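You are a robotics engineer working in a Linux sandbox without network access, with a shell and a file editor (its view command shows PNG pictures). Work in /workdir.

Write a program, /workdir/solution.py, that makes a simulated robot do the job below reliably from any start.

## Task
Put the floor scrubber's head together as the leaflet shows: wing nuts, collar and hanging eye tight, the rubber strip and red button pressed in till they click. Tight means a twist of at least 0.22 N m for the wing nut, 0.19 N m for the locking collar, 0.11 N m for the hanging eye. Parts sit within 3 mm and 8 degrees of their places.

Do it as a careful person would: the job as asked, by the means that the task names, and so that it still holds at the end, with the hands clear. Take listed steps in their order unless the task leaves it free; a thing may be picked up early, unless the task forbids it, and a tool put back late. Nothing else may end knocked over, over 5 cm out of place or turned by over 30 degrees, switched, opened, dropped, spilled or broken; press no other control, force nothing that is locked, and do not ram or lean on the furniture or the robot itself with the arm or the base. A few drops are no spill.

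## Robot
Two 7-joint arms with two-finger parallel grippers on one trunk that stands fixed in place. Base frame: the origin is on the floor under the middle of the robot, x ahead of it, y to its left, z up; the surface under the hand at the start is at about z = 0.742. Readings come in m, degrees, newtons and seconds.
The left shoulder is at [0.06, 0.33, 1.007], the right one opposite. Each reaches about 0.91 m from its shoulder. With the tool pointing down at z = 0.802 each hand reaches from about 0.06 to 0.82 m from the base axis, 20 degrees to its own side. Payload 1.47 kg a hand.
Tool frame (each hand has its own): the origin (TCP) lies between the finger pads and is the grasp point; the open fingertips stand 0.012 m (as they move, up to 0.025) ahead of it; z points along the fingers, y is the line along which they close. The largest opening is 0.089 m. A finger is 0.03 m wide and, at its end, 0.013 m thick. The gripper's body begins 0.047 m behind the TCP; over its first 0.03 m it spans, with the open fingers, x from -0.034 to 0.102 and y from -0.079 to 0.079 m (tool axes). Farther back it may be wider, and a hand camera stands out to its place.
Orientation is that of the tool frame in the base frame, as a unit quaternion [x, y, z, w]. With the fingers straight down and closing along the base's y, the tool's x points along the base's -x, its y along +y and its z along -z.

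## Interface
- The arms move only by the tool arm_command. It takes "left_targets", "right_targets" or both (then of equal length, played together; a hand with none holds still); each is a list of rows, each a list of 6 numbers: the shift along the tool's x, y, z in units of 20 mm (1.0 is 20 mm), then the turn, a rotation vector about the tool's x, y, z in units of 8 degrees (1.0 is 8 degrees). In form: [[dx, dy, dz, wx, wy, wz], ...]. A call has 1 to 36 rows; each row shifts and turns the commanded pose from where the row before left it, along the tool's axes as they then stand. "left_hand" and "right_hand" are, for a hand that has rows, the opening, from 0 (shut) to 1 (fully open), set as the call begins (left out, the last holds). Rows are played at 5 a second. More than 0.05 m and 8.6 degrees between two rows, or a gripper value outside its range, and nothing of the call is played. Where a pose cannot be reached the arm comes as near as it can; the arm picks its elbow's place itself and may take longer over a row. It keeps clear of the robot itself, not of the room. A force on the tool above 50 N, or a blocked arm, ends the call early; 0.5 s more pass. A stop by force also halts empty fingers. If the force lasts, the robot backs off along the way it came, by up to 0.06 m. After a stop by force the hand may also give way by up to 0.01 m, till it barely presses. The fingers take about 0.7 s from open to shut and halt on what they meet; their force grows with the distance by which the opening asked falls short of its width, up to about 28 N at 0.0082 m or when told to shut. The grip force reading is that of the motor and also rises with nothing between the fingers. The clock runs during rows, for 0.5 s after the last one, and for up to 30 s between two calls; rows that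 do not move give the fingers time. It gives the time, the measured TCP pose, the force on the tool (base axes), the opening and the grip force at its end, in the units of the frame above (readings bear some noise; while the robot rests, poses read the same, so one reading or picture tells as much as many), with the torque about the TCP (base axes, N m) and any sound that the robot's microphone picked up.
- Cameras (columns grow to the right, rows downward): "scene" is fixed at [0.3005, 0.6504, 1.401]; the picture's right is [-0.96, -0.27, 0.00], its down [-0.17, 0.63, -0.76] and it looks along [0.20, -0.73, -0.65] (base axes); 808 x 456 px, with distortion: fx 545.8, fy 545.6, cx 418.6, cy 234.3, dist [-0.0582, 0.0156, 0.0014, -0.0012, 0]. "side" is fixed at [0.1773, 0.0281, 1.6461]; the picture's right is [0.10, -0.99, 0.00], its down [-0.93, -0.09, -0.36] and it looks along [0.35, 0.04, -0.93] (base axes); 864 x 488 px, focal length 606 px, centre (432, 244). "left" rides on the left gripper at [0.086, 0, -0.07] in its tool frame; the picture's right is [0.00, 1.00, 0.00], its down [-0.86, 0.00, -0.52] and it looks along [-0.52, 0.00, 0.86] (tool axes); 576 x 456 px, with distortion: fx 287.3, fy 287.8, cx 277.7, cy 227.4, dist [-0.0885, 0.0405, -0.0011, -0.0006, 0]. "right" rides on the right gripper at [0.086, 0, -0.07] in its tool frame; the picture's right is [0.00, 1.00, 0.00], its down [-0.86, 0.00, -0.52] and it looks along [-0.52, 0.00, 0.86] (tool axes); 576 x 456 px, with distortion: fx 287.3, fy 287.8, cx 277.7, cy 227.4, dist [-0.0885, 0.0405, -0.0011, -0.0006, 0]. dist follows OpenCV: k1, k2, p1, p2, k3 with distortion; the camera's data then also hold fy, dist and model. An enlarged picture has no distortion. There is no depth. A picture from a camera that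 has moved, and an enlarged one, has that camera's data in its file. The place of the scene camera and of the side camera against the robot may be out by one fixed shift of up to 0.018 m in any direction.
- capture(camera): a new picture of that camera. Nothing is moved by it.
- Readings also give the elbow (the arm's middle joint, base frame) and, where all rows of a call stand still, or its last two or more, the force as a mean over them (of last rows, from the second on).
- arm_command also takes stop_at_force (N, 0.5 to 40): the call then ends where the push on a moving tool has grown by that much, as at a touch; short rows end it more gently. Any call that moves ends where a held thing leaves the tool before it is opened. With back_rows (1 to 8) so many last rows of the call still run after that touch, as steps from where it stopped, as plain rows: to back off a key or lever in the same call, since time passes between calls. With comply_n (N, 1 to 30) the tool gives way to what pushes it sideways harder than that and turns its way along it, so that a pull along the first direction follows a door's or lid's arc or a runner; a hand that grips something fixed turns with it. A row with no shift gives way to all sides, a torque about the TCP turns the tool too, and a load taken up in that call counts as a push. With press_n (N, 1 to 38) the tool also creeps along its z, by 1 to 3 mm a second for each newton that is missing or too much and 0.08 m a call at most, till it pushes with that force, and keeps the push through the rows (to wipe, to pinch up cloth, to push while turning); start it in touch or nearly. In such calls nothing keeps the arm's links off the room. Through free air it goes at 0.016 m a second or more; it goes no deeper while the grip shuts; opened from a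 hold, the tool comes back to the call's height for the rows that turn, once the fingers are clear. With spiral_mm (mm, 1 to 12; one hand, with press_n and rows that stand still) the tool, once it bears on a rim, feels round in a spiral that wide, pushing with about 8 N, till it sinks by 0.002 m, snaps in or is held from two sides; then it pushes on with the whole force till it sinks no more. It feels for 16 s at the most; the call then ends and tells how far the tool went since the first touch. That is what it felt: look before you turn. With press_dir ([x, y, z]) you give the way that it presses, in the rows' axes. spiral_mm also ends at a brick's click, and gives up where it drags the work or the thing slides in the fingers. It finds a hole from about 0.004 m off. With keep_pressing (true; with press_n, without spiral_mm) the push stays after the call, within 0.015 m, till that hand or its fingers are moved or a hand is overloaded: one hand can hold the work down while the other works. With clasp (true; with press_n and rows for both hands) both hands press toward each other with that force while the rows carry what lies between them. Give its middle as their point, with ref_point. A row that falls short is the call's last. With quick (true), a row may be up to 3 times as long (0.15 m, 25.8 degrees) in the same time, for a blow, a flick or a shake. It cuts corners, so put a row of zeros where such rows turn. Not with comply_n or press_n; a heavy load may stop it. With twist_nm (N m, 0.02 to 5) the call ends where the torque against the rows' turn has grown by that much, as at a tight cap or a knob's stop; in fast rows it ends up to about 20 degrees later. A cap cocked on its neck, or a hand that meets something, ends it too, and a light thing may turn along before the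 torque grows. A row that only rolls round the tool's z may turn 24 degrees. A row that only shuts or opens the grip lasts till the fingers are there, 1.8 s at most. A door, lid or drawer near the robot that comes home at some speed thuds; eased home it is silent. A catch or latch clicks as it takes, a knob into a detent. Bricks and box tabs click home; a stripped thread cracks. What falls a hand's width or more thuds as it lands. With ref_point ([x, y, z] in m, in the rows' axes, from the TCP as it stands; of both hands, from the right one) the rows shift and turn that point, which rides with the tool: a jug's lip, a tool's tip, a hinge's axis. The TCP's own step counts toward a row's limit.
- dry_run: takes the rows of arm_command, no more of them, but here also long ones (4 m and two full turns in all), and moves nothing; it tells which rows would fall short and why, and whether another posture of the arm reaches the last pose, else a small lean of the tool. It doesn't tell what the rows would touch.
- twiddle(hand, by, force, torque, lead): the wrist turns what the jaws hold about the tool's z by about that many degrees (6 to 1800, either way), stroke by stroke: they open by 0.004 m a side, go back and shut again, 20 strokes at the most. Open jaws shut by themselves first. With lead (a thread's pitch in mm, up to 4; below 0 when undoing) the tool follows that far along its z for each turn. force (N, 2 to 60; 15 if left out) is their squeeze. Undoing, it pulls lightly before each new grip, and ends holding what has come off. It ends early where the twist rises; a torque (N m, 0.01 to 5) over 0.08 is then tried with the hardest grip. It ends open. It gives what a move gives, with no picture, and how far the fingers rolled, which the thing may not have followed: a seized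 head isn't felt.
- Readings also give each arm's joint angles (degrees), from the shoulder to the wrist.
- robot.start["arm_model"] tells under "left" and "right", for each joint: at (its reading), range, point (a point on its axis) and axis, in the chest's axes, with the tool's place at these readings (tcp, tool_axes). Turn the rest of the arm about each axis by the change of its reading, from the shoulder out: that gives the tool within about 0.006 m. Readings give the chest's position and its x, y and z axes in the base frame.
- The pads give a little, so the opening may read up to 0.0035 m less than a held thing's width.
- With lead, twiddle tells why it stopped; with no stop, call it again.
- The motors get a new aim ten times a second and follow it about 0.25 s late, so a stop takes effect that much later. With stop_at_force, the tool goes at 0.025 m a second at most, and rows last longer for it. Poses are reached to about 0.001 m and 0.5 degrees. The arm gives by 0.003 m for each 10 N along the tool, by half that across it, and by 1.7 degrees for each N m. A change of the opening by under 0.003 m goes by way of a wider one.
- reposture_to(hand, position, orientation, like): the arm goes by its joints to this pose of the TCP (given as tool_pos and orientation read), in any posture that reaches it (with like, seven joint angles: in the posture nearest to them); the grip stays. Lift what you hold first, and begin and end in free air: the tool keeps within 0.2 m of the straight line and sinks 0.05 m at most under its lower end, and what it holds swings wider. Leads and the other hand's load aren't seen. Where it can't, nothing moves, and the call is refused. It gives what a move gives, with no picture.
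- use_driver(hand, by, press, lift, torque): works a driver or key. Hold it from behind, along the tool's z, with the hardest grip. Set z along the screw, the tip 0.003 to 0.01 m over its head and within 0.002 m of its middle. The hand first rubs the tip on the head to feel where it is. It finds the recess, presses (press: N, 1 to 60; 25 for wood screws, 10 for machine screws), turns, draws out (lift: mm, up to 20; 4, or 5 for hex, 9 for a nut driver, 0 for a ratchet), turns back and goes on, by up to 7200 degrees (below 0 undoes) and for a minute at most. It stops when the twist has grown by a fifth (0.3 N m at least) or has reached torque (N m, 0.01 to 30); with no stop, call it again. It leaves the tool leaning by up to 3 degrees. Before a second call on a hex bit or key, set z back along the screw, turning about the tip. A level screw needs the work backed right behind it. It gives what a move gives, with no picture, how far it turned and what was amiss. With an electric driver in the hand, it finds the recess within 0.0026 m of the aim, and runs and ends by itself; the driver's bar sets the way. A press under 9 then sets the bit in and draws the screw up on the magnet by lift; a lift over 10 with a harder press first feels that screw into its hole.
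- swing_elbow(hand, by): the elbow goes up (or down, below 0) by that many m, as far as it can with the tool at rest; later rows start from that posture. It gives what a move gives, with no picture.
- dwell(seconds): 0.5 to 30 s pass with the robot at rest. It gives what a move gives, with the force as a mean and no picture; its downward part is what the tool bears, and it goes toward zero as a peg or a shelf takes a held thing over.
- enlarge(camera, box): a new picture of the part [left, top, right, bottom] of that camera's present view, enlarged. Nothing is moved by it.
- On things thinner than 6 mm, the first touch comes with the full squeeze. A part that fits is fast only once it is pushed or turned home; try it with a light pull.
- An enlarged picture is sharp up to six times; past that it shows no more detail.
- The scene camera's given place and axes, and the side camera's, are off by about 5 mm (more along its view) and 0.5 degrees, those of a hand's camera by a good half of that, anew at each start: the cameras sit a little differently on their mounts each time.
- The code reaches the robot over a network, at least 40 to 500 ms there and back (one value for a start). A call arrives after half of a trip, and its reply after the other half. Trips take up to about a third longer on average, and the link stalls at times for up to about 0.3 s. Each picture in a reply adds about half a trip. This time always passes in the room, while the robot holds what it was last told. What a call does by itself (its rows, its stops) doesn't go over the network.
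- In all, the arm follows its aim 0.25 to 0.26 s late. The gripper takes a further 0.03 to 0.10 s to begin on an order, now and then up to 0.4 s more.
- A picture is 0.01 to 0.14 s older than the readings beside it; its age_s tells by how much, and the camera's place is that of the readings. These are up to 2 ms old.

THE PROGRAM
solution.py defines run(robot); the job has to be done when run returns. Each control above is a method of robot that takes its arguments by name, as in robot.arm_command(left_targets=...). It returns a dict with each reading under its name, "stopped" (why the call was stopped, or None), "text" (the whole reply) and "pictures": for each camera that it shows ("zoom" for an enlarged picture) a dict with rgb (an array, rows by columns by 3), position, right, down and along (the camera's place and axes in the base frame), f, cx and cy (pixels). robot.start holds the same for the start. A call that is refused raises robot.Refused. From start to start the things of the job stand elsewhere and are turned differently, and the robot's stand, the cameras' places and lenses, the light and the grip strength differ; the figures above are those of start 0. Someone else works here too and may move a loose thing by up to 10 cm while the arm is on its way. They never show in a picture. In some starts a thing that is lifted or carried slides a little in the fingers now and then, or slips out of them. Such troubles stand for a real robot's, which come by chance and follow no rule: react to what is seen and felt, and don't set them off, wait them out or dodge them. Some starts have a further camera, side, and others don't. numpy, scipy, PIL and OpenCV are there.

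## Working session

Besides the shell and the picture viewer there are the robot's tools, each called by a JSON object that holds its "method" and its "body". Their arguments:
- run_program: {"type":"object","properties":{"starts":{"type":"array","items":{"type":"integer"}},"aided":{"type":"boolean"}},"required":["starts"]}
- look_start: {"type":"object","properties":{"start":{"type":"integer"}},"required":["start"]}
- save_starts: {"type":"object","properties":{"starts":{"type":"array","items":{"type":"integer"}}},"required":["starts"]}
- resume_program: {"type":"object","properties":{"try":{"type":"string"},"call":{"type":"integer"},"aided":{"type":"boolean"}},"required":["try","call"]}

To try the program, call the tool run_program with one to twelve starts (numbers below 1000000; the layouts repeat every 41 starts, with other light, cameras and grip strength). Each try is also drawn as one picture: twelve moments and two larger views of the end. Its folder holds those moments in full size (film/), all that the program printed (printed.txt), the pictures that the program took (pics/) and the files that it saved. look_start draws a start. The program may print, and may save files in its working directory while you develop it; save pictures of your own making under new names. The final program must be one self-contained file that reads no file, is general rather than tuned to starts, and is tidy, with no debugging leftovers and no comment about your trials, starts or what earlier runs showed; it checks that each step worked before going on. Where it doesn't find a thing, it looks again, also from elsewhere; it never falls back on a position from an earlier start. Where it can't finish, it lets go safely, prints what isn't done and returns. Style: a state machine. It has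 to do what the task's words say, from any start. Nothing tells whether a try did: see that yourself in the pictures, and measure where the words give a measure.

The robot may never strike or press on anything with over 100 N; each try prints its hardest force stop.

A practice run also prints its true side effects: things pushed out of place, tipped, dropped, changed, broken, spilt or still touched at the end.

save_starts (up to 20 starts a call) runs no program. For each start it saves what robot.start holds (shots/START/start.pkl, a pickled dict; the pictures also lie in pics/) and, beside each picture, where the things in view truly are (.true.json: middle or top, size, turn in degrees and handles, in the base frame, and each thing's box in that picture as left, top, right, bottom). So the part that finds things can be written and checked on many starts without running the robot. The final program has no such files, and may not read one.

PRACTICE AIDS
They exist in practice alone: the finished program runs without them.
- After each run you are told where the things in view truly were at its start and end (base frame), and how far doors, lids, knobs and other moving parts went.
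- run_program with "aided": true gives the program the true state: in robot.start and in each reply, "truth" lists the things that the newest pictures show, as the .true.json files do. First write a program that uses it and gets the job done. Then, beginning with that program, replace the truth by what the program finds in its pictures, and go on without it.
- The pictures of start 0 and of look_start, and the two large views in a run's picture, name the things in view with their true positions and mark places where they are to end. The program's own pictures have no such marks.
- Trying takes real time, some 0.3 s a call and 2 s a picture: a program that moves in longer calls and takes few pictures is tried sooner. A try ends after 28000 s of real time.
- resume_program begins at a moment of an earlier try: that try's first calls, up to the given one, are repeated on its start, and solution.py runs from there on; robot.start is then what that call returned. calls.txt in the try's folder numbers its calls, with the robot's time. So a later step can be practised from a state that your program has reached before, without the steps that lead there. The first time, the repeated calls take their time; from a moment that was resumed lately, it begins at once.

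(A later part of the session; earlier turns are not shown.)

```bash
cd /workdir && cat src/p40_arm.py src/p50_parts.py
```

```text
# ---------------------------------------------------------------- arms

FULL_OPENING, LOOKING_OPENING = 0.089, 0.05
DOWNWARD = np.diag([-1.0, 1.0, -1.0])
STILL = [0.0] * 6
WRIST_BACK, WRIST_ASIDE, ARM_LENGTH = 0.247, 0.076, 0.638
SPIN_LIMIT, LEAN_LIMIT = 148, 58
HIGH_UP = 1.04
# The covariance with which the tool comes to rest about its commanded pose.
SCATTER = np.diag(np.repeat([0.45 * MM, np.radians(0.25)], 3) ** 2)

Load = namedtuple('Load', 'shape pose width')


class Setback(Exception):
    """Something did not go as planned; `lost` tells that things may no longer be where they were seen."""

    def __init__(self, reason, lost=False):
        super().__init__(reason)
        self.lost = lost


def rows_between(start, goal, step, twist=8.0):
    """Rows of arm_command that lead straight from one frame to another."""
    distance, degrees = start.gap(goal)
    count = max(1, int(np.ceil(max(distance / step, degrees / twist) - 1e-6)))
    spin = Rotation.from_matrix(start.R.T @ goal.R).as_rotvec(degrees=True) / count / 8
    return [np.r_[start.towards(goal, i / count).R.T @ (goal.p - start.p) / count / 0.02, spin].tolist()
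            for i in range(count)]


class Arm:
    """One arm with its gripper and hand camera.

    Its `spin` is the tool's turn about its own axis, 0 with the camera on the side away from the shoulder.
    The last joint cannot pass a spin of 180 degrees. Rows start from the commanded pose, which no reading gives
    exactly: `aim` is the estimate of it and `doubt` that estimate's covariance.
    """

    def __init__(self, robot, side, readings):
        self.robot, self.side, self.readings = robot, side, readings
        self.sign = 1 if side == 'left' else -1
        chest = Pose(readings['chest position'], np.transpose(readings['chest axes']))
        self.shoulder = chest(readings['arm_model'][side]['point'][0])
        self.aim, self.doubt = self.pose, SCATTER
        self.lens = readings['pictures'][side]
        axes = np.transpose([self.lens['right'], self.lens['down'], self.lens['along']])
        self.parking = self.frame(np.array([0.56, self.sign * 0.52, HIGH_UP]), 0)
        self.mount = self.pose.inv @ Pose(self.lens['position'], Rotation.from_matrix(axes).as_matrix())
        self.wood = np.array([0.14, 0.19])
        self.load, self.unreached = None, []
        self.clicked = self.squeezing = False

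    def read(self, name):
        return np.array(self.readings[f'{self.side}_{name}'], float)

    @property
    def pose(self):
        return Pose(self.read('tool_pos'), Rotation.from_quat(self.read('orientation')).as_matrix())

    @property
    def width(self):
        return float(self.read('gripper_width'))

    @property
    def drift(self):
        """How far the upper arm has twisted out of its best posture, in degrees."""
        return abs(self.read('joint angles')[2])

    # ---- what the arm can reach

    def outward(self, point):
        return unit((point - self.shoulder) * [1, 1, 0])

    def leaning(self, point, degrees):
        """The tool's axis when it leans outward, which lengthens the reach."""
        return unit(self.outward(point) * np.tan(np.radians(degrees)) - Z)

    def frame(self, point, spin, axis=-Z):
        return Pose(point, swing(-Z, axis) @ turn(Z, heading(point - self.shoulder) + spin + 180) @ DOWNWARD)

    def spin(self, tool):
        return wrap(heading(swing(tool.axis, -Z) @ tool.R[:, 0]) - heading(tool.p - self.shoulder))

    def wrist(self, tool):
        """The way from the shoulder to the wrist."""
        return tool.p - WRIST_BACK * tool.axis - WRIST_ASIDE * swing(-Z, tool.axis) @ self.outward(tool.p) - self.shoulder

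    def strain(self, tool, lift=0.0, slack=0.0):
        """How awkward the frame is for the arm, also when lifted; infinite if it is out of reach."""
        if -tool.axis[2] < np.cos(np.radians(LEAN_LIMIT + slack * 1500)):
            return np.inf
        wrist, spin = self.wrist(tool), abs(self.spin(tool))
        stretch = max(np.linalg.norm(wrist), np.linalg.norm(wrist + lift * Z))
        if stretch > ARM_LENGTH + slack or spin > SPIN_LIMIT + slack * 1500:
            return np.inf
        misses = sum(np.all(np.less(tool.gap(frame), (0.05, 25))) for frame in self.unreached)
        return 3 * (1 + tool.axis[2]) + max(0, spin - 100) / 25 + max(0, stretch - 0.6) * 60 + 5 * misses

    def drawn_in(self, tool):
        """The frame, shifted towards the shoulder until the arm is long enough for it."""
        while np.linalg.norm(self.wrist(tool)) > ARM_LENGTH:
            tool = tool.shifted(-0.005 * self.outward(tool.p))
        return tool

    def route(self, *goals):
        """Frames that lead through the goals without winding the last joint up."""
        start, frames = self.aim, []
        joint = self.sign * self.read('joint angles')[6]
        first = joint + wrap(self.spin(start) - joint)
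        for goal in goals:
            last = self.spin(goal)
            count = int(max(abs(last - first), angle(start.axis, goal.axis)) // 45) + 1
            frames += [self.frame(start.p + (goal.p - start.p) * s, first + (last - first) * s,
                                  unit(start.axis + (goal.axis - start.axis) * s))
                       for s in np.arange(1, count) / count] + [goal]
            start, first = goal, last
        return frames

    def can_follow(self, *goals):
        frames = self.route(*goals)
        rows = [row for a, b in zip((self.aim, *frames), frames) for row in rows_between(a, b, 1.0, 90)]
        return 'fall short' not in self.robot.dry_run(**{f'{self.side}_targets': rows})['text']

    # ---- moving

    def call(self, control, **arguments):
        reply = getattr(self.robot, control)(**arguments)
        self.readings.update(reply)
        sounds = ''.join(line for line in reply['text'].split('\n') if 'heard' in line)
        self.clicked |= 'snap' in sounds or 'click' in sounds
        return reply

    def play(self, rows, opening=None, **options):
        """Plays rows, in as many calls as it takes; gives the reason why they were stopped, or None."""
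        if opening is not None:
            options[f'{self.side}_hand'] = float(np.clip(opening / FULL_OPENING, 0, 1))
            self.squeezing = opening == 0
        for first in range(0, len(rows), 36):
            some = rows[first:first + 36]
            reply = self.call('arm_command', **{f'{self.side}_targets': some}, **options)
            if reply['stopped'] or 'out of reach' in reply['text']:
                self.aim, self.doubt = self.pose, SCATTER
                return reply['stopped']
            self.track(some)
        return None

    def track(self, rows):
        """Carries the aim along the rows, and corrects it by the reading if the hand has come to rest freely."""
        start, lever = self.aim, np.eye(6)
        for row in rows:
            self.aim = self.aim @ Pose().nudged(np.multiply(row, np.repeat([0.02, np.radians(8)], 3)))
        lever[:3, 3:] = np.cross(self.aim.p - start.p, np.eye(3))
        self.doubt = lever @ self.doubt @ lever.T + 0.01 * SCATTER
        bound = self.squeezing and not self.load and self.width > 1.5 * MM
        if rows[-1] is STILL and len(rows) > 1 and not bound and np.linalg.norm(self.read('ft_force')) < 3:
            gain = self.doubt @ np.linalg.inv(self.doubt + SCATTER)
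            self.aim, self.doubt = self.aim.nudged(gain @ self.aim.step_to(self.pose)), self.doubt - gain @ self.doubt

    def move(self, *goals, step=0.035, twist=8.0, rest=1, opening=None, **options):
        """Goes straight through the given frames of the tool, by at most `step` m and `twist` degrees a row."""
        rows = [row for a, b in zip((self.aim, *goals), goals) for row in rows_between(a, b, step, twist)]
        return self.play(rows + [STILL] * rest, opening, **options)

    def go(self, *goals, **options):
        """Moves through free air."""
        allowed = 5 * MM + 0.015 * self.aim.gap(goals[-1])[0]
        stopped = self.move(*goals, **options)
        self.mind_load()
        distance, degrees = self.pose.gap(goals[-1])
        if stopped:
            raise Setback(f'the {self.side} hand was {stopped}', lost=True)
        if distance > allowed or degrees > 4:
            self.unreached.append(goals[-1])
            raise Setback(f'the {self.side} hand fell short')

    def straighten(self, tool):
        """Goes by the joints to a frame high up, with the elbow over the line from the shoulder to the hand."""
        like = [-self.sign * heading(tool.p - self.shoulder), 10, 0, 100, 0, 70, self.sign * self.spin(tool)]
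        try:
            self.call('reposture_to', hand=self.side, position=tool.p.tolist(),
                      orientation=Rotation.from_matrix(tool.R).as_quat().tolist(), like=np.round(like, 1).tolist())
        except self.robot.Refused:
            self.call('swing_elbow', hand=self.side, by=0.2)
        self.aim, self.doubt = self.pose, SCATTER

    def feel(self, goal, force, step=1 * MM):
        """Goes slowly until it touches something; tells whether it did."""
        stopped = self.move(goal, step=step, stop_at_force=force)
        self.mind_load()
        return bool(stopped)

    def mind_load(self):
        if self.load and self.width < 1.5 * MM:
            self.load = None
            raise Setback('the part slipped out of the fingers', lost=True)
        if self.load and abs(self.width - self.load.width) > 4 * MM:
            self.load = self.load._replace(width=self.width)
            raise Setback('the part turned between the fingers', lost=True)

    def grip(self, opening):
        self.play([STILL], opening)
        return self.width

    def roll(self, degrees, pitch, rate, **options):
        """Rolls about the tool's axis, advancing by `pitch` for each full turn."""
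        count = max(1, int(np.ceil(abs(degrees) / rate)))
        row = [0, 0, pitch * degrees / 360 / count / 0.02, 0, 0, degrees / count / 8]
        return self.play([row] * count + [STILL], **options)

    def turn_back(self, lift, goal, opening):
        """Opens, rises to one frame, rolls half a turn back and comes down to the other."""
        rows = (rows_between(self.aim, lift, 0.01) + [STILL] + [[0, 0, 0, 0, 0, -22.5 / 8]] * 8
                + rows_between(lift.spun(-180), goal, 0.01) + [STILL])
        if self.play(rows, opening) or self.pose.gap(goal)[0] > 4 * MM:
            raise Setback('the hand could not turn back')

    def twist(self, readings):
        """The mean torque with which the work resists a clockwise turn."""
        moments = [self.read('moment')]
        for _ in range(readings - 1):
            self.play([STILL])
            moments.append(self.read('moment'))
        return float(np.mean(moments, axis=0)[2])

    def dots(self, opening=None):
        """Points all over the hand and its load, in the tool's frame."""
        hand = hand_dots(round(self.width if opening is None or self.load else opening, 3))
        return np.r_[hand, self.load.pose(self.load.shape.dots)] if self.load else hand

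    # ---- looking

    def enlarge(self, ray, share):
        """That share of the hand camera's picture, around a direction given as x / z and y / z."""
        size = np.array(self.lens['rgb'].shape[1::-1])
        half = size / 2 * np.clip(share, 1 / 6, 1)
        bend = 1 + self.lens['dist'][0] * min(ray @ ray, 2) + self.lens['dist'][1] * min(ray @ ray, 2) ** 2
        middle = np.clip(ray * bend * self.lens['f'] + [self.lens['cx'], self.lens['cy']], half, size - half)
        box = np.r_[middle - half, middle + half].round(2).tolist()
        return self.call('enlarge', camera=self.side, box=box)['pictures']['zoom']

    def view(self, picture):
        view = View(picture, self.pose, self.mount, self.wood)
        view.blind = [(FINGER, view.tool @ finger) for finger in fingers(self.width)]
        return view

    def look(self, point, size):
        """An enlarged view that shows `size` m around a point."""
        q = (self.pose @ self.mount).inv(point)
        depth = max(q[2], 0.03)
        return self.view(self.enlarge(q[:2] / depth, size * self.lens['f'] / depth / len(self.lens['rgb'])))

    def look_over(self, shape, pose, margin):
        """As many enlarged views along a shape as show all of it well."""
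        count = int(shape.radius / 0.05) + 1
        return [self.look(pose(shape.centre + shape.radius * ((2 * k + 1) / count - 1) * X), 2 * shape.radius / count + margin)
                for k in range(count)]

    def scan(self, points, zoom):
        """One view of all the points, pieced together from enlarged pictures and evened out in brightness."""
        q = (self.pose @ self.mount).inv(points)
        rays = q[:, :2] / np.maximum(q[:, 2:], 0.03)
        rays = rays[np.all((rays > [-0.98, -0.8]) & (rays < [1.04, 0.35]), axis=1)]
        tile = 0.97 * np.array(self.lens['rgb'].shape[1::-1]) / self.lens['f'] / zoom
        counts = np.maximum(np.round(np.ptp(rays, axis=0) / tile + 0.3), 1)
        low = np.maximum((rays.min(0) + rays.max(0) - counts * tile) / 2, [-1.0, -0.82])
        places = np.floor((rays - low) / tile)
        f = zoom * self.lens['f']
        whole = np.zeros((*np.round(counts * tile * f).astype(int)[::-1], 3), np.float32)
        for place in np.unique(places[np.all((places >= 0) & (places < counts), axis=1)], axis=0):
            part = self.enlarge(low + (place + 0.5) * tile, 1 / zoom)
            k = f / part['f']
            onto = np.c_[k * np.eye(2), -k * (np.array([part['cx'], part['cy']]) - 0.5) - low * f - 0.5]
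            piece, cover = (cv2.warpAffine(image.astype(np.float32), onto, whole.shape[1::-1])
                            for image in (part['rgb'], np.ones(part['rgb'].shape[:2])))
            shared = (cover > 0.999) & whole.any(2)
            gain = whole[shared].sum(0) / piece[shared].sum(0) if shared.sum() > 300 else 1
            whole[cover > 0.999] = piece[cover > 0.999] * gain
        return self.view({'rgb': whole.clip(0, 255).astype(np.uint8), 'f': f, 'cx': -low[0] * f, 'cy': -low[1] * f})


# ---------------------------------------------------------------- the leaflet's parts (mm)

# A way of pinching a part: the point between the pads, the tool's axes, the width there,
# how far behind the fingertips and towards the camera the point best lies, and how poor a choice it is.
Pinch = namedtuple('Pinch', 'point axes width depth across cost', defaults=(0, 0))
# A thread's pitch, the twist that is aimed at (N m), and how the part is turned: the fingertips' height on it,
# its width there, and the opening with which the fingers can turn back around it.
Thread = namedtuple('Thread', 'pitch twist tips width opening')

ANY_TURN, HALF_TURNS = range(0, 360, 15), (0, 180)
ACROSS, ALONG = DOWNWARD, turn(Z, 90) @ DOWNWARD


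class Grasp:
    """The tool's frame on a part, leaning about the line along which the fingers close (above 0, camera up)."""

    def __init__(self, pinch, lean, across, depth):
        self.point, self.width = np.array(pinch.point) * MM, pinch.width * MM
        self.opening = self.width + 7 * MM
        R = pinch.axes @ turn(Y, lean)
        self.tool = Pose(self.point - R @ [across * MM, 0, fingertip(self.width) - depth * MM], R)
        self.cost = (pinch.cost + max(lean / 10, -lean / 7) + ((across - pinch.across) / 6) ** 2
                     + 4 * (1 - depth / pinch.depth))


def grasps(pinches, leans=(0, 8, 16, 24, 33, 42, 50, 57)):
    """All grasps that the pinches allow, best first."""
    return sorted((Grasp(pinch, lean, across, depth) for pinch in pinches for lean in {*leans, *np.negative(leans)}
                   for across in (0, 5, -5, 9, -9, 12.5, -12.5) for depth in {pinch.depth, min(pinch.depth, 5), 2.5}),
                  key=lambda grasp: grasp.cost)


def pinches_from_above(shape, pose):
    """The ways in which upright fingers can close on a shape as it lies, without squeezing it out."""
    pinches = []
    for yaw in range(0, 360, 15):
        axes = pose.R.T @ turn(Z, yaw) @ DOWNWARD
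        q = shape.corners @ axes / MM
        ends = [q[side * q[:, 1] > (side * q[:, 1]).max() - 0.5].mean(0) for side in (1, -1)]
        skew = angle(ends[0] - ends[1], Y)
        if skew < 12 and np.ptp(q[:, 1]) < 60:
            pinches.append(Pinch(axes @ np.mean(ends, axis=0), axes, np.ptp(q[:, 1]), 5, cost=skew / 3))
    return pinches


class Part:
    """A part with its place on the block, and how far it has got.

    `heights` are those of its foot over the block's top: where it meets its seat, where it is safely in,
    where it comes to rest, and where it is home. `lying` is its pose while it is loose, and `seated`
    its pose on the block once it is in. It is `engaged` once turning or pressing has begun, and `fast` when that is over.
    """

    def __init__(self, kind, place, heights, pinches, alike=ANY_TURN, seatings=ANY_TURN, base=None, thread=None,
                 pressed_at=()):
        self.kind, self.shape, self.name = kind, kind.shape, kind.name
        self.place, self.base = Pose(np.r_[place, 0] * MM), base
        self.entry, self.enough, self.rest, self.home = np.array(heights) * MM
        self.alike, self.seatings = alike, seatings
        self.thread, self.pressed_at = thread, [np.array(point) * MM for point in pressed_at]
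        self.grasps = grasps(pinches)
        self.lying = self.seated = None
        self.engaged = self.clicked = self.fast = self.done = False

    @property
    def seat(self):
        """The frame under its axis on the block's top, in the block's frame."""
        if self.base:
            return Pose(self.base.seated.p * [1, 1, 0], turn(Z, heading(self.base.seated.R[:, 0])))
        return self.place


def leaflet():
    """The parts in the order of the leaflet."""
    plate = Part(PLATE_KIND, (0, -7), (20.1, 6, 0, 0),
                 [Pinch((0, 0, 32), turn(Z, yaw) @ ACROSS, 31, 12) for yaw in range(0, 180, 30)], HALF_TURNS, HALF_TURNS)
    nuts = [Part(NUT_KIND, stud, (20.1, 16.5, 12, 5),
                 [Pinch((0, 0, 14), ALONG, 33.8, 8), Pinch((0, 0, 17.5), ALONG, 33.4, 3, cost=6),
                  Pinch((0, 0, 15.5), ACROSS, 2.8, 4.5, 5, 4), Pinch((0, 0, 17), ACROSS, 2.8, 3.5, 5, 6)], HALF_TURNS,
                 thread=Thread(1.0, 0.33, 6, 11.8, 40)) for stud in STUDS]
    collet = Part(COLLET_KIND, (0, -7), (44, 39, 35.5, 32), [Pinch((0, 0, 12), ACROSS, 30.4, 3)], base=plate)
    collar = Part(COLLAR_KIND, (0, -7), (53, 47, 44, 35),
                  [Pinch((0, 0, 11), ACROSS, 39.5, 7), Pinch((0, 0, 17), ACROSS, 39.5, 4, cost=3)], base=plate,
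                  thread=Thread(3.0, 0.275, 6, 39.5, 48))
    eye = Part(EYE_KIND, EYE_HOLE, (0, -3.3, -5, -9),
               [Pinch((0, 0, 23.5), ALONG, 25.5, 6.5), Pinch((0, 0, 23.5), ACROSS, 4.6, 6.5, 9, 6)], HALF_TURNS,
               thread=Thread(1.5, 0.16, 17, 4.6, 34))
    button = Part(BUTTON_KIND, BUTTON_HOLE, (0, -5.3, -7.3, -8),
                  [Pinch((0, 0, 13), ACROSS, 17.8, 3.5), Pinch((0, 0, 15.3), ACROSS, 17.8, 2.5, cost=6)],
                  pressed_at=[(0, 0, 18)])
    strip = Part(STRIP_KIND, (0, SLOT_Y), (0, -3, -10, -10),
                 [Pinch((-x, 0, z), turn(Z, yaw) @ ACROSS, 6, 4.5, cost=abs(x - 36) / 4 + (z - 20.5) / 2 + yaw / 90)
                  for x in (36, 43) for z in (20.5, 23.5) for yaw in (0, 180)], HALF_TURNS, HALF_TURNS,
                 pressed_at=[(36, 0, 32), (-36, 0, 32)])
    return [plate, *nuts, collet, collar, eye, button, strip]


# The strip goes in tipped by these angles; its leading corner is that far down when its foot meets the slot's rim.
STRIP_PITCH, STRIP_ROLL, STRIP_TOUCH = 6, 10, -1.0


def strip_by_corner(side, along, aside, height, pitch, roll):
    """The strip over its slot, tipped so that one corner leads; that corner's place is given from its own end place."""
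    corner = np.array([-100, side * 2.9, 0])
    return (Pose((corner + [along, side * aside, height]) * MM, turn(Y, -pitch) @ turn(X, -side * roll))
            @ Pose(-corner * MM))


# ---------------------------------------------------------------- where things are

class Room:
    """The boxes that a hand has to keep clear of."""

    def __init__(self, boxes):
        self.axes = np.float32(np.hstack([frame.R for frame, _, _ in boxes]))
        self.origins = np.float32(np.concatenate([frame.p @ frame.R for frame, _, _ in boxes]))
        self.rounding = np.float32([rounding for _, _, rounding in boxes])[:, None]
        self.cores = np.float32([half - [rounding, rounding, 0] for _, half, rounding in boxes])[..., None]

    def gaps(self, points):
        """The distance of the nearest point from each box."""
        q = np.abs(self.axes.T @ np.float32(points).T - self.origins[:, None]).reshape(len(self.cores), 3, -1)
        q = np.maximum(q - self.cores, 0) ** 2
        return np.sqrt((np.maximum(np.sqrt(q[:, 0] + q[:, 1]) - self.rounding, 0) ** 2 + q[:, 2]).min(1))

    def crowding(self, points):
        """A cost for passing close by things; infinite for a touch."""
        gaps = self.gaps(points)
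        return np.inf if gaps.min() < 0.4 * MM else float(6 * (np.maximum(1 - gaps / (7 * MM), 0) ** 2).sum())


class World:
    """What has been seen of the board, the block and the parts."""

    def __init__(self, arms):
        self.arms, self.parts = arms, leaflet()
        self.board = self.block = None

    def seat(self, part):
        return self.block @ part.seat

    def assembly(self, without=None):
        """The parts on the block, as (shape, pose) pairs."""
        return [(part.shape, self.block @ part.seated) for part in self.parts if part.seated and part is not without]

    def loose(self, without=None):
        return [(part.shape, part.lying) for part in self.parts if part.lying and part is not without]

    def solids(self, without=None):
        """All that can hide something."""
        held = [(arm.load.shape, arm.pose @ arm.load.pose) for arm in self.arms if arm.load]
        return [(BLOCK, self.block)] + self.assembly(without) + self.loose(without) + held

    def assembly_boxes(self, without=None):
        return [piece for shape, pose in self.assembly(without) for piece in moved(shape.boxes, pose)]

    def boxes(self, without=None, block=True):
        """The ground first, then all that stands on it; the block with its parts may be left out."""
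        boxes = moved(GROUND, self.board, -1.5 * MM) + moved(HOLDERS, self.board, 1 * MM)
        boxes += moved(LEAFLETS + OTHER_JOBS, self.board, 4 * MM)
        boxes += [piece for shape, pose in self.loose(without) for piece in moved(shape.boxes, pose, 1.2 * MM)]
        return boxes + moved(BLOCK.boxes, self.block) + self.assembly_boxes(without) if block else boxes

    def room(self, arm, without=None):
        """The room for one arm, with the other hand in it."""
        other = self.arms[arm is self.arms[0]]
        return Room(self.boxes(without) + moved(hand_boxes(other.width), other.pose, 3 * MM))
```

```bash
cd /workdir && cat src/p60_plan.py; cat build.py devrun.py q.py lv.py; cat /tmp/t9.py /tmp/t11.py
```

```text
# ---------------------------------------------------------------- choosing how to do things

HOVER, BACKSTROKE_LIFT = 0.035, 0.006

# `start` is the turn of the part about its axis under which the grasp holds, and an outward tilt of the hand.
Carry = namedtuple('Carry', 'cost arm grasp start goal')
# A part's end pose, poses through which it passes, and the side on which it leads into a seat (None if it is no seat).
Goal = namedtuple('Goal', 'pose passes side')
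Screwing = namedtuple('Screwing', 'cost worker holder hold opening axis last_spin')


def lifted(tool, height):
    """The tool raised along its pads, so that the fingers slide off what lies between them."""
    closing = tool.R[:, 1]
    return tool.shifted(height * unit(Z - closing[2] * closing))


def easiest(arm, room, grasp, choices):
    """Of (cost, label, frames of the tool) the one with the least strain and crowding, as (cost, label)."""
    costs = [cost + max(arm.strain(tool, HOVER) + 8 * abs(tool.R[2, 1]) for tool in tools) for cost, _, tools in choices]
    best, dots = (np.inf, None), hand_dots(round(grasp.width, 3), round(grasp.opening, 3))
    for k in np.argsort(costs):
        _, label, tools = choices[k]
        if costs[k] >= best[0] - 0.2:
            break
        best = min(best, (costs[k] + max(room.crowding(tool(dots)) for tool in tools), label), key=lambda b: b[0])
    return best


def seat_goals(part):
    """The ways in which the part can go into its seat, in the block's frame."""
    seats = [part.seat.spun(yaw) for yaw in part.seatings]
    deep = Pose((part.enough - 1 * MM) * Z)
    if part.shape is STRIP:
        return [Goal(seat, [seat @ deep, seat @ strip_by_corner(side, 4, 0, -1, STRIP_PITCH, STRIP_ROLL)], side)
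                for seat in seats for side in (1, -1)]
    return [Goal(seat, [seat @ deep], 0) for seat in seats]


def picking_frame(arm, lying, grasp, start):
    yaw, tilt = start
    pose = lying.spun(yaw)
    tool, point = pose @ grasp.tool, pose(grasp.point)
    return tool.turned(swing(-Z, arm.leaning(point, tilt)), point) if tilt else tool


def carries(world, lying, part, choice, turns, goals, frame, placings):
    """Ways of taking a part that lies so to one of the goals in a frame, with a choice of grasps; easiest first.

    `placings` keeps what has been worked out about these goals.
    """
    room, ready = Room(world.boxes(without=part)), []
    starts = list(itertools.product(turns, (0, 4) if turns is HALF_TURNS else (0,)))
    for grasp, arm in itertools.product(choice, world.arms):
        while ready and ready[0][0] + ready[0][-1].grasp.cost < 2 * grasp.cost + 2:
            yield heapq.heappop(ready)[-1]
        if placings.get((arm, grasp), (0,))[0] == np.inf:
            continue
        picking, start = easiest(arm, room, grasp, [(start[1] / 2, start, [picking_frame(arm, lying, grasp, start)])
                                                    for start in starts])
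        if picking == np.inf:
            continue
        if (arm, grasp) not in placings:
            placings[arm, grasp] = easiest(arm, room, grasp, [(0, goal, [frame @ pose @ grasp.tool for pose in goal.passes])
                                                              for goal in goals])
        placing, goal = placings[arm, grasp]
        cost = grasp.cost + picking + placing
        if cost < np.inf:
            heapq.heappush(ready, (cost, id(grasp), arm.side, Carry(cost, arm, grasp, start, goal)))
    while ready:
        yield heapq.heappop(ready)[-1]


def carries_to_seat(world, part, lying=None, placings=None):
    return carries(world, lying or part.lying, part, part.grasps, part.alike, seat_goals(part), world.block,
                   {} if placings is None else placings)


def stopovers(world, part):
    """Poses on free patches of the board in which the part could be set down, the most upright first."""
    room = Room(world.boxes(without=part)[len(GROUND):])
    spots = [world.board((x, y, 0)) for x in (-0.075, -0.055, -0.035, 0.0) for y in np.arange(-0.2, 0.21, 0.02)]
    freedom = [min(room.gaps([spot + 5 * MM * Z]).min() - part.shape.radius, 0.03) - 0.03 * abs(spot[1]) - 0.1 * spot[0]
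               for spot in spots]
    chosen = []
    for k in np.argsort(freedom)[::-1]:
        if len(chosen) < 3 and all(np.linalg.norm(spots[k] - spot) > 0.05 for spot in chosen):
            chosen.append(spots[k])
    now = angle(part.lying.axis, Z)
    tilts = [way for way, _ in part.kind.ways if way < now + 25 and (way or now < 45 or part.shape is not EYE)]
    poses = [resting(part.shape, turn(Z, yaw) @ turn(X, tilt), BOARD_LEVEL).shifted(spot * [1, 1, 0])
             for tilt in tilts for spot in chosen for yaw in (-90, -45, -135)[:1 if part.kind.round and not tilt else 3]]
    return [pose for pose in poses if room.gaps(pose(part.shape.dots)).min() > 4 * MM]


def detours(world, part):
    """Ways of taking the part to a stopover: to those from which it can reach its seat first, then to any other."""
    from_above = grasps(pinches_from_above(part.shape, part.lying), (0, 16, 33))
    onward, others = {}, []

    def ways_to(pose):
        drop = 4 * MM * (angle(pose.axis, Z) > 45)
        goals = [Goal(pose.spun(yaw), [pose.spun(yaw).shifted(drop * Z)], None) for yaw in part.alike]
        ways = [carry for choice, turns in ((part.grasps, part.alike), (from_above, [0]))
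                for carry in itertools.islice(carries(world, part.lying, part, choice, turns, goals, Pose(), {}), 2)]
        return sorted(ways, key=lambda carry: carry.cost)

    for pose in stopovers(world, part):
        if next(carries_to_seat(world, part, pose, onward), None):
            yield from ways_to(pose)
        else:
            others.append(pose)
    for pose in others:
        yield from ways_to(pose)


def elbow_room(world, part):
    """A place for the block a little further from the part, and the cost of taking the part to its seat then."""
    away = -np.sign(world.block.inv(part.lying(part.shape.centre))[1]) * world.block.R[:, 1]
    trial = copy.copy(world)
    trial.block = world.block.shifted(0.02 * away)
    dots = trial.block(BLOCK.dots[BLOCK.dots[:, 2] < 0])
    if Room(world.boxes(block=False)[len(GROUND):]).gaps(dots).min() < 4 * MM:
        return None, np.inf
    carry = next(carries_to_seat(trial, part), None)
    return trial.block, carry.cost if carry else np.inf


def holds(world, arm):
    """How the arm can steady the block by the end on its own side: (cost, frame on the block, opening), easiest first."""
    end = Pose().spun(0 if arm.sign * world.block.R[1, 0] > 0 else 180)
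    room, options = Room(world.boxes(block=False) + world.assembly_boxes()), []
    for x, z, lean, opening in itertools.product((122, 130, 112), (-2, 5, 11), (50, 57, 40), (0.072, 0.066)):
        hold = end @ Pose((x * MM, 0, z * MM), turn(Y, lean) @ DOWNWARD)
        tool = world.block @ hold
        cost = arm.strain(tool, HOVER) + abs(x - 122) / 10 + (z + 2) / 5 + abs(lean - 50) / 10 + (opening < 0.07)
        options.append((cost + room.crowding(tool(hand_dots(opening))), hold, opening))
    return sorted((option for option in options if option[0] < np.inf), key=lambda option: option[0])


def turning_frame(arm, part, foot, spin, axis):
    """The tool with its fingertips on the axis of a threaded part whose foot is at that point."""
    return arm.frame(foot + part.thread.tips * MM * Z - fingertip(part.thread.width * MM) * axis, spin, axis)


def screwings(world, part):
    """Ways of turning a part by half turns with one hand while the other steadies the block, easiest first."""
    foot, opened = world.seat(part)(part.home * Z), hand_dots(part.thread.opening * MM)
    dots = np.r_[hand_dots(part.thread.width * MM), opened - BACKSTROKE_LIFT * Z]
    spins, options = np.arange(-145, 146, 10), []
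    for worker, holder in (world.arms, world.arms[::-1]):
        for holding, hold, opening in holds(world, holder)[:4]:
            if np.linalg.norm(hold.p - part.seat.p) < 0.1:
                continue
            room = Room(world.boxes(without=part) + moved(hand_boxes(0.058), world.block @ hold, 5 * MM))
            for lean in (0, 3, 6, 9, 12):
                axis = worker.leaning(foot, lean)
                tools = [turning_frame(worker, part, foot, spin, axis) for spin in spins]
                costs = [worker.strain(tool, HOVER) for tool in tools]
                costs = [cost + room.crowding(tool(dots)) if cost < np.inf else cost for cost, tool in zip(costs, tools)]
                strokes = sliding_window_view(costs, 19).max(1) + [room.crowding(tool(opened)) for tool in tools[18:]]
                options.append(Screwing(holding + strokes.min() + lean / 2, worker, holder, hold, opening, axis,
                                        spins[strokes.argmin()]))
    return sorted((option for option in options if option.cost < np.inf), key=lambda option: option.cost)


def pressings(world, part, point):
    """Frames in which shut fingers can press on a point of a seated part, easiest first."""
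    spot, options = (world.block @ part.seated)(point), []
    room = Room(world.boxes(without=part))
    for arm, spin, lean in itertools.product(world.arms, range(-135, 136, 15), (0, 8, 16, 24)):
        axis = arm.leaning(spot, lean)
        tool = arm.frame(spot - fingertip(0) * axis, spin, axis)
        cost = arm.strain(tool, HOVER) + lean / 4 + 3 * np.linalg.norm(spot - arm.aim.p)
        if cost < np.inf:
            options.append((cost + room.crowding(tool(hand_dots(0.0)) - 2 * MM * Z), arm, tool))
    return sorted((option for option in options if option[0] < np.inf), key=lambda option: option[0])


def viewpoint(world, arms, points, without=None, seen=(), distance=0.07, spins=range(-135, 136, 15)):
    """The arm and frame from which the points show best, from another side than from the places in `seen`."""
    middle, options = points.mean(0), []
    for arm, spin, lean, further in itertools.product(arms, spins, (0, 15, 30), (0, 0.03, 0.06)):
        R = arm.frame(middle, spin, arm.leaning(middle, lean)).R
        tool = Pose(middle - R @ [0.012, 0, distance + further], R)
        sight = tool(arm.mount.p) - middle
        cost = (arm.strain(tool) + lean / 15 + further / 0.02 + max(0, angle(sight, Z) - 38) / 6
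                + abs(spin - arm.spin(arm.aim)) / 120 + 3 * np.linalg.norm(tool.p - arm.aim.p)
                + sum(max(0, 42 - angle(sight, eye - middle)) / 4 for eye in seen))
        options.append((cost, arm, tool))
    room, solids, best = Room(world.boxes()), world.solids(without), (np.inf, None, None)
    for cost, arm, tool in sorted(options, key=lambda option: option[0]):
        if cost >= best[0]:
            break
        if room.gaps(tool(arm.dots(LOOKING_OPENING))).min() > 15 * MM:
            eye = tool(arm.mount.p)
            hidden = np.any([shape.hides(pose.inv(eye), pose.inv(points)) for shape, pose in solids], axis=0)
            best = min(best, (cost + 12 * hidden.mean(), arm, tool), key=lambda option: option[0])
    if best[0] == np.inf:
        raise Setback('no hand can get a close view', lost=True)
    return best[1:]


def clear_way(world, arm, goal, opening=None, without=None):
    """Frames that lead up, across and down to the goal, as low as keeps the hand clear of everything."""
    if not world.board:
        return arm.route(goal)
    room, dots = world.room(arm, without), np.r_[arm.dots(), arm.dots(opening)]
    needed = min(15 * MM, *(0.7 * room.gaps(end(dots)).min() for end in (arm.aim, goal)))
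    far = np.linalg.norm((goal.p - arm.aim.p)[:2]) > 0.03

    def rise(end, level):
        height = max(level - end.p[2], 0)
        return [arm.drawn_in(end.shifted(h * Z)) for h in np.linspace(0, height, int(height / HOVER) + 2)[1:]]

    for gap in (needed, min(needed, 6 * MM), min(needed, 2.5 * MM)):
        for level in np.arange(0.85 if far else 0.8, 1.15, 0.02):
            frames = arm.route(*rise(arm.aim, level), *rise(goal, level)[::-1], goal)
            steps = (a.towards(b, share) for a, b in zip((arm.aim, *frames), frames)
                     for share in np.linspace(0, 1, len(rows_between(a, b, 0.015)) + 1)[1:])
            if all(room.gaps(tool(dots)).min() >= gap for tool in steps):
                return frames
    raise Setback(f'the {arm.side} hand has no clear way', lost=True)
"""build.py [dev 'args']: writes solution.py (single file), or the dev wrapper"""
import sys,glob
if len(sys.argv)>1:
    open('/workdir/solution.py','w').write("import sys; sys.path.insert(0,'/workdir')\nfrom devrun import *\ndef run(robot): devrun(robot,%s)\n"%(sys.argv[2] if len(sys.argv)>2 else ''))
else:
    open('/workdir/solution.py','w').write(''.join(open(f).read() for f in sorted(glob.glob('/workdir/src/p*.py'))))
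"""development wrapper: logs states, fits and forces"""
import sys,os,time,traceback
import dev
from dev import *
LOG=[]; NS=vars(dev)
def pack(v): return dict(raw=cv2.imencode('.jpg',v.rgb,[1,93])[1],f=v.f,centre=v.centre,tool=(v.tool.p,v.tool.R),mount=(v.mount.p,v.mount.R),wood=v.wood,blind=[(p.p,p.R) for _,p in v.blind])
SH={id(NS[n]):n for n in('BLOCK','PLATE','NUT','COLLET','COLLAR','EYE','BUTTON','STRIP','BOARD','GAUGE')}
CUR={}
def note(tag,shape,pose,views,others,guess=None,**k):
    LOG.append(dict(tag=tag,t=CUR['job'].arms[0].readings['t'],shape=SH[id(shape)],pose=(pose.p,pose.R),guess=guess and (guess.p,guess.R),views=[pack(v) for v in views if v.size[0]<700],others=[(SH[id(s)],p.p,p.R) for s,p in others],**k))
    return len(LOG)-1
def rel(a,b):
    d=a.inv@b; return f"d{d.p*1000} r{Rotation.from_matrix(d.R).as_rotvec(degrees=True)}"
def terr(name,pose,shape):
    T=[t for t in CUR['job'].arms[0].readings.get('truth',[]) if t['name']==name.replace('red','colour')]
    if not T: return ''
    t=min(T,key=lambda t:np.linalg.norm(pose(shape.centre)-t['centre'])); return f"err{(pose(shape.centre)-t['centre'])*1000} tt{t['tilt']}"
def hook(name,after):
    f=NS[name]
    if hasattr(f,'hooked'): return
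    def g(*a,**k):
        r=f(*a,**k); after(r,*a,**k); return r
    g.hooked=1; NS[name]=g
OUT=[sys.stdout]
def print(*a,flush=False,file=None):
    import builtins; builtins.print(*a,file=OUT[0],flush=True)
    if a and not a[0].startswith((' ','[')): builtins.print(*a)
NS['print']=print
def P(*a): print('     ',*a,flush=True)
hook('find_part',lambda r,kind,guess,views,others:P('part #%d'%note('part',kind.shape,r[1],views,others,guess),'q%.2f'%r[0],pstr(r[1]),terr(kind.name,r[1],kind.shape)))
hook('find_level',lambda r,kind,guess,views,reach,deg,others=():P(SH[id(kind.shape)],'#%d'%note('level',kind.shape,r[1],views,others,guess),'q%.2f'%r[0],'moved',(guess.inv@r[1]).p[:2]*1000,'%.2f'%heading((guess.inv@r[1]).R[:,0])))
hook('find_in_hand',lambda r,kind,pose,pinched,views,others:P('hand #%d'%note('hand',kind.shape,r[1],views,others,pose,pinched=(pinched.p,pinched.R)),'q%.2f'%r[0],rel(pinched,r[1]@pose.inv@pinched),terr(kind.name,r[1],kind.shape)))
hook('find_seated',lambda r,world,part,views:P('seated #%d'%note('seated',part.shape,world.block@r[1],views,world.solids(part)),'q%.2f'%r[0],pstr(part.seat.inv@r[1]),terr(part.name,world.block@r[1],part.shape)))
hook('calibrate',lambda r,shape,start,guesses,views:P('mount',rel(NOM,r[1]),[round(agreement(shape,r[0],[v]),2) for v in views],note('cal',shape,r[0],views,[])))
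hook('sort_out',lambda r,world,*a:[P(p.name,pstr(p.lying),terr(p.name,p.lying,p.shape)) if p.lying else P(p.name,'NOT FOUND') for p in world.parts if not p.seated])
_feel,_twist,_grip,_call,_follow=Arm.feel,Arm.twist,Arm.grip,Arm.call,Arm.can_follow
def feel(s,goal,force,step=MM):
    r=_feel(s,goal,force,step); j=CUR['job']
    P('feel',force,'TOUCH' if r else 'free','off',(s.pose.p-goal.p)*1000,'F',s.read('ft_force'),('held '+pstr(j.held_pose(s))) if s.load and j.way.goal.side is not None else ''); return r
def twist(s,n):
    r=_twist(s,n)
    if n>1: P('twist %.3f spin %.0f w %.1f'%(r,s.spin(s.pose),s.width*1000),'F',s.read('ft_force'))
    return r
def call(s,control,**k):
    j0=s.read('joint angles'); t0=time.time(); r=_call(s,control,**k); CUR['calls']+=1; CUR['sim']=CUR.get('sim',0)+time.time()-t0
    if control in('reposture_to','swing_elbow'): P(control,s.side,j0[:3],s.read('joint angles')[:3])
    x=[l for l in r['text'].split('\n') if 'heard' in l or 'reach' in l]
    if x or (r.get('stopped') and 'as much as' not in r['stopped']): P('!!',s.side,control,(r.get('stopped') or '')[:150],[l[:200] for l in x])
    return r
def follow(s,*g):
    r=_follow(s,*g); CUR['calls']+=1
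    if not r:
        fr=s.route(*g); rows=[row for a,b in zip((s.aim,*fr),fr) for row in rows_between(a,b,1.0,90)]
        P('dry run failed',s.side,len(rows),s.robot.dry_run(**{f'{s.side}_targets':rows})['text'][:400].replace('\n',' '))
    return r
def grip(s,o):
    r=_grip(s,o)
    if o==0 and CUR['state']!='screw': P('grip w %.1f'%(r*1000),'ff',s.read('finger_force'))
    elif o==0: CUR['ws'].append(round(r*1000,1))
    return r
Arm.feel,Arm.twist,Arm.call,Arm.can_follow,Arm.grip=feel,twist,call,follow,grip
def wrap_state(name):
    f=getattr(Job,name)
    def g(self):
        CUR['state']=name; CUR['ws']=[]
        print(f"[{self.arms[0].readings['t']:.0f}s real {time.time()-CUR['t0']:.0f} sim {CUR.get('sim',0):.0f} c{CUR['calls']}] {name.upper()} {self.part.name}",flush=True)
        if name=='pick':
            w=self.way; g_=w.grasp; T=picking_frame(w.arm,self.part.lying,g_,w.start)
            P(w.arm.side,'cost %.1f'%w.cost,'w%.1f'%(g_.width*1000),'point in tool',g_.tool.inv(g_.point)*1000,'lean %.0f'%(angle(g_.tool.axis,-Z)*np.sign(g_.tool.R[2,0])),'picklean %.0f spin %.0f'%(angle(T.axis,-Z),w.arm.spin(T)),w.start,'side',w.goal.side)
        try: return f(self)
        except Setback:
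            for a in self.arms: P(a.side,'j',a.read('joint angles'),'p',a.pose.p*1000,'aimgap %.1f'%(a.pose.gap(a.aim)[0]*1000),'F',a.read('ft_force'))
            raise
        finally:
            if CUR['ws']: P('widths',CUR['ws'])
    setattr(Job,name,g)
for s in State: wrap_state(s.value)
def devrun(robot,only=None,setup=None):
    OUT[0]=open('dev.txt','w'); LOG.clear(); j=Job(robot); CUR.update(job=j,t0=time.time(),calls=0)
    if only is not None:
        for i,p in enumerate(j.world.parts): p.done=i not in only
    if setup: setup(j)
    try: j.run()
    except Exception: print(traceback.format_exc())
    pickle.dump(LOG,open('log.pkl','wb'))
"""q.py RUN [starts]: digest of a dev run"""
import sys,glob,re
import numpy as np
for d in sorted(glob.glob(f'/workdir/runs/{sys.argv[1]}_start*'),key=lambda d:int(d.split('start')[1])):
    if sys.argv[2:] and d.split('start')[1] not in sys.argv[2:]: continue
    L=open((glob.glob(d+'/dev.txt')+[d+'/printed.txt'])[0]).read().split('\n'); print('==',d.split('/')[-1]); st=''; hops=0; tw=[]; shown=False; dry=0
    def out(l):
        global shown
        if not shown: print(st); shown=True
        print('   ',re.sub(r' +',' ',l.strip())[:170])
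    for l in L:
        if l.startswith('['):
            if hops>2: out(f'{hops} touches')
            if tw: out(f'twists {len(tw)}: {tw[-4:]}')
            if dry: out(f'{dry} dry runs failed')
            st=re.sub(r'\[\d+s real (\d+) sim (\d+) ',r'[\1s ',l); hops=dry=0; tw=[]; shown=False
            if re.search('RECOVER|MAKE_ROOM|SET_DOWN|FINISH',l): print(st if 'FINISH' not in l else l); shown=True
            continue
        if not l.startswith(' '):
            if l.strip(): out('>>> '+l)
            continue
        q=re.search(r' q(\d\.\d+)',l); e=re.search(r'err\[(.*?)\]',l)
        if 'INSERT' in st and 'feel 2 TOUCH' in l: hops+=1
        if 'twist ' in l and 'spin' in l: tw.append(float(l.split()[1]))
        elif 'dry run' in l: dry+=1
        elif '!!' in l and 'torque grew' not in l: out(l if 'snap' not in l else 'snap')
        elif 'NOT FOUND' in l or ' j [' in l or 'swing_elbow' in l: out(l)
        elif 'cost' in l and float(re.search(r'cost (\S+)',l)[1])>8: out(l)
        elif q and float(q[1])<(.33 if 'CALIB' not in st else .15): out(l)
        elif e and np.abs(np.array(e[1].split(),float)).max()>(1.6 if 'SORT' not in st else 4): out(l)
        elif 'hand #' in l and (np.abs(np.array(re.search(r'd\[(.*?)\]',l)[1].split(),float)).max()>.8 or np.abs(np.array(re.search(r' r\[(.*?)\]',l)[1].split(),float)).max()>2.5): out(l)
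        elif 'BLOCK' in l and 'CALIB' not in st and np.abs(np.array(re.search(r'\[(.*?)\]',l)[1].split(),float)).max()>3: out(l)
"""lv.py run ids [cols scale] : draw logged fits"""
from dev import *
import dev
def load(run): return pickle.load(open(sorted(glob.glob(f'/workdir/runs/{run}*/log.pkl'))[-1] if '_' not in run else f'/workdir/runs/{run}/log.pkl','rb'))
def views_of(e):
    V=[]
    for l in e['views']:
        v=View(dict(rgb=cv2.imdecode(l['raw'],1),f=l['f'],cx=l['centre'][0]+.5,cy=l['centre'][1]+.5),Pose(*l['tool']),Pose(*l['mount']),l['wood']); v.blind=[(FINGER,Pose(*b)) for b in l['blind']]; V.append(v)
    return V
def others_of(e): return [(getattr(dev,n),Pose(p,R)) for n,p,R in e['others']]
if __name__=='__main__':
    ims=[];lab=[]
    for spec in sys.argv[1].split('+'):
        run,ids=spec.split(':'); L=load(run)
        for i in ids.split(','):
            i,*ks=i.split('.'); e=L[int(i)]
            for k,v in enumerate(views_of(e)):
                if ks and str(k) not in ks: continue
                ims.append(draw(v,[(getattr(dev,e['shape']),Pose(*e['pose']))],others_of(e))); lab.append(f"{i}.{k} {e['tag']}")
    sheet(ims,'v/a.png',int(sys.argv[2]) if len(sys.argv)>2 else 4,float(sys.argv[3]) if len(sys.argv)>3 else .6,lab)
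import sys; sys.path.insert(0,'/workdir')
from lv import *
run=sys.argv[1]; L=load(run)
for i,e in enumerate(L):
    if e['tag']=='level' and e['shape']=='BLOCK' and i>7:
        V=views_of(e); O=others_of(e); p=Pose(*e['pose'])
        q0=merit(BLOCK_KIND,p,V,O)
        starts=[p.shifted(f*MM*unit(p.p-V[0].camera.p)) for f in(-3,0,3)]
        q,r=best_fit(BLOCK_KIND,starts,V,ASKEW,O); d=p.inv@r
        m=NOM.inv@V[0].mount
        print(i,'t%.0f'%e['t'],'cam%.1f'%(m.p[0]*1000),'q%.2f -> %.2f'%(q0,q),d.p*1000,Rotation.from_matrix(d.R).as_rotvec(degrees=True),'tool',V[0].tool.p*1000,'lean %.0f'%angle(V[0].tool.axis,-Z))
import sys; sys.path.insert(0,'/workdir')
from lv import *
for run,ids in (('029_start4',(12,16,41)),('029_start7',(90,91))):
    L=load(run)
    for i in ids:
        e=L[i]; t0=time.time(); q,p=find_level(BLOCK_KIND,Pose(*e['guess']),views_of(e),.012,4,others_of(e)); print(run,i,'%.2f'%q,(Pose(*e['pose']).inv@p).p*1000,time.time()-t0)
L=load('029_start7'); e=L[44]; t0=time.time(); g=Pose(*e['guess']); pin=Pose(*e['pinched'])
q,p=find_in_hand(COLLET_KIND,g,pin,views_of(e),others_of(e)); d=pin.inv@p@g.inv@pin; print(q,d.p*1000,Rotation.from_matrix(d.R).as_rotvec(degrees=True),time.time()-t0)
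L=load('029_start29')
for k in (3,7,11):
    V=views_of(L[k]); qs=[]
    for j in range(3):
        pair=V[2*j:2*j+2]
        for v in pair: v.mount=Pose(*L[k-3+j]['views'][0]['mount'])
        level=find_level(GAUGE_KIND,Pose(*L[k-3+j]['guess']),pair,0.016,4)[1]
        qs.append(best_fit(GAUGE_KIND,[level.shifted(f*MM*unit(level.p-pair[0].camera.p)) for f in range(-8,9,4)],pair,ASKEW)[0])
    print(k,np.round(qs,2))
```

```bash
cd /workdir && python lv.py 029_start4:12,16+029_start7:90,91 3 0.9 && grep -n "#1[0-9] \|#2[0-2] " runs/029_start4/dev.txt | head -30
```

```text
27:      part #10 q0.45 [598.27  97.76 744.04] yaw 88.6 tilt 0.0 err[ 0.27 -0.24 -0.16] tt0
34:      hand #11 q0.45 d[-0.01  0.48  0.21] r[ 0.29 -0.15 -0.3 ] err[-0.82  0.14 -0.32] tt0
36:      BLOCK #12 q0.27 moved [0.07 0.55] -0.01
45:      STRIP #13 q0.36 moved [ 1.04 -3.02] 0.03
56:      part #14 q0.50 [597.73  97.01 743.94] yaw 88.5 tilt 0.0 err[-0.27  0.01 -0.26] tt0
63:      hand #15 q0.47 d[-0.04  0.52  0.21] r[ 0.26 -0.18  0.  ] err[-0.3  -0.55  0.29] tt0
65:      BLOCK #16 q0.26 moved [-1.14  0.33] 0.47
74:      STRIP #17 q0.34 moved [-0.06  0.05] 0.29
85:      part #18 q0.49 [598.05  96.85 744.07] yaw 88.4 tilt 0.0 err[ 0.05 -0.15 -0.13] tt0
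92:      hand #19 q0.43 d[-0.22  0.45 -0.06] r[ 0.29 -0.8   0.09] err[-0.43 -0.37 -0.21] tt0
94:      BLOCK #20 q0.68 moved [-0.83  0.85] -0.10
95:      hand #21 q0.43 d[-0.09  0.07  0.1 ] r[ 0.03 -0.03 -0.04] err[-0.7  -0.77  0.18] tt1
100:      BLOCK #22 q0.55 moved [ 0.17 -0.16] 0.25
```

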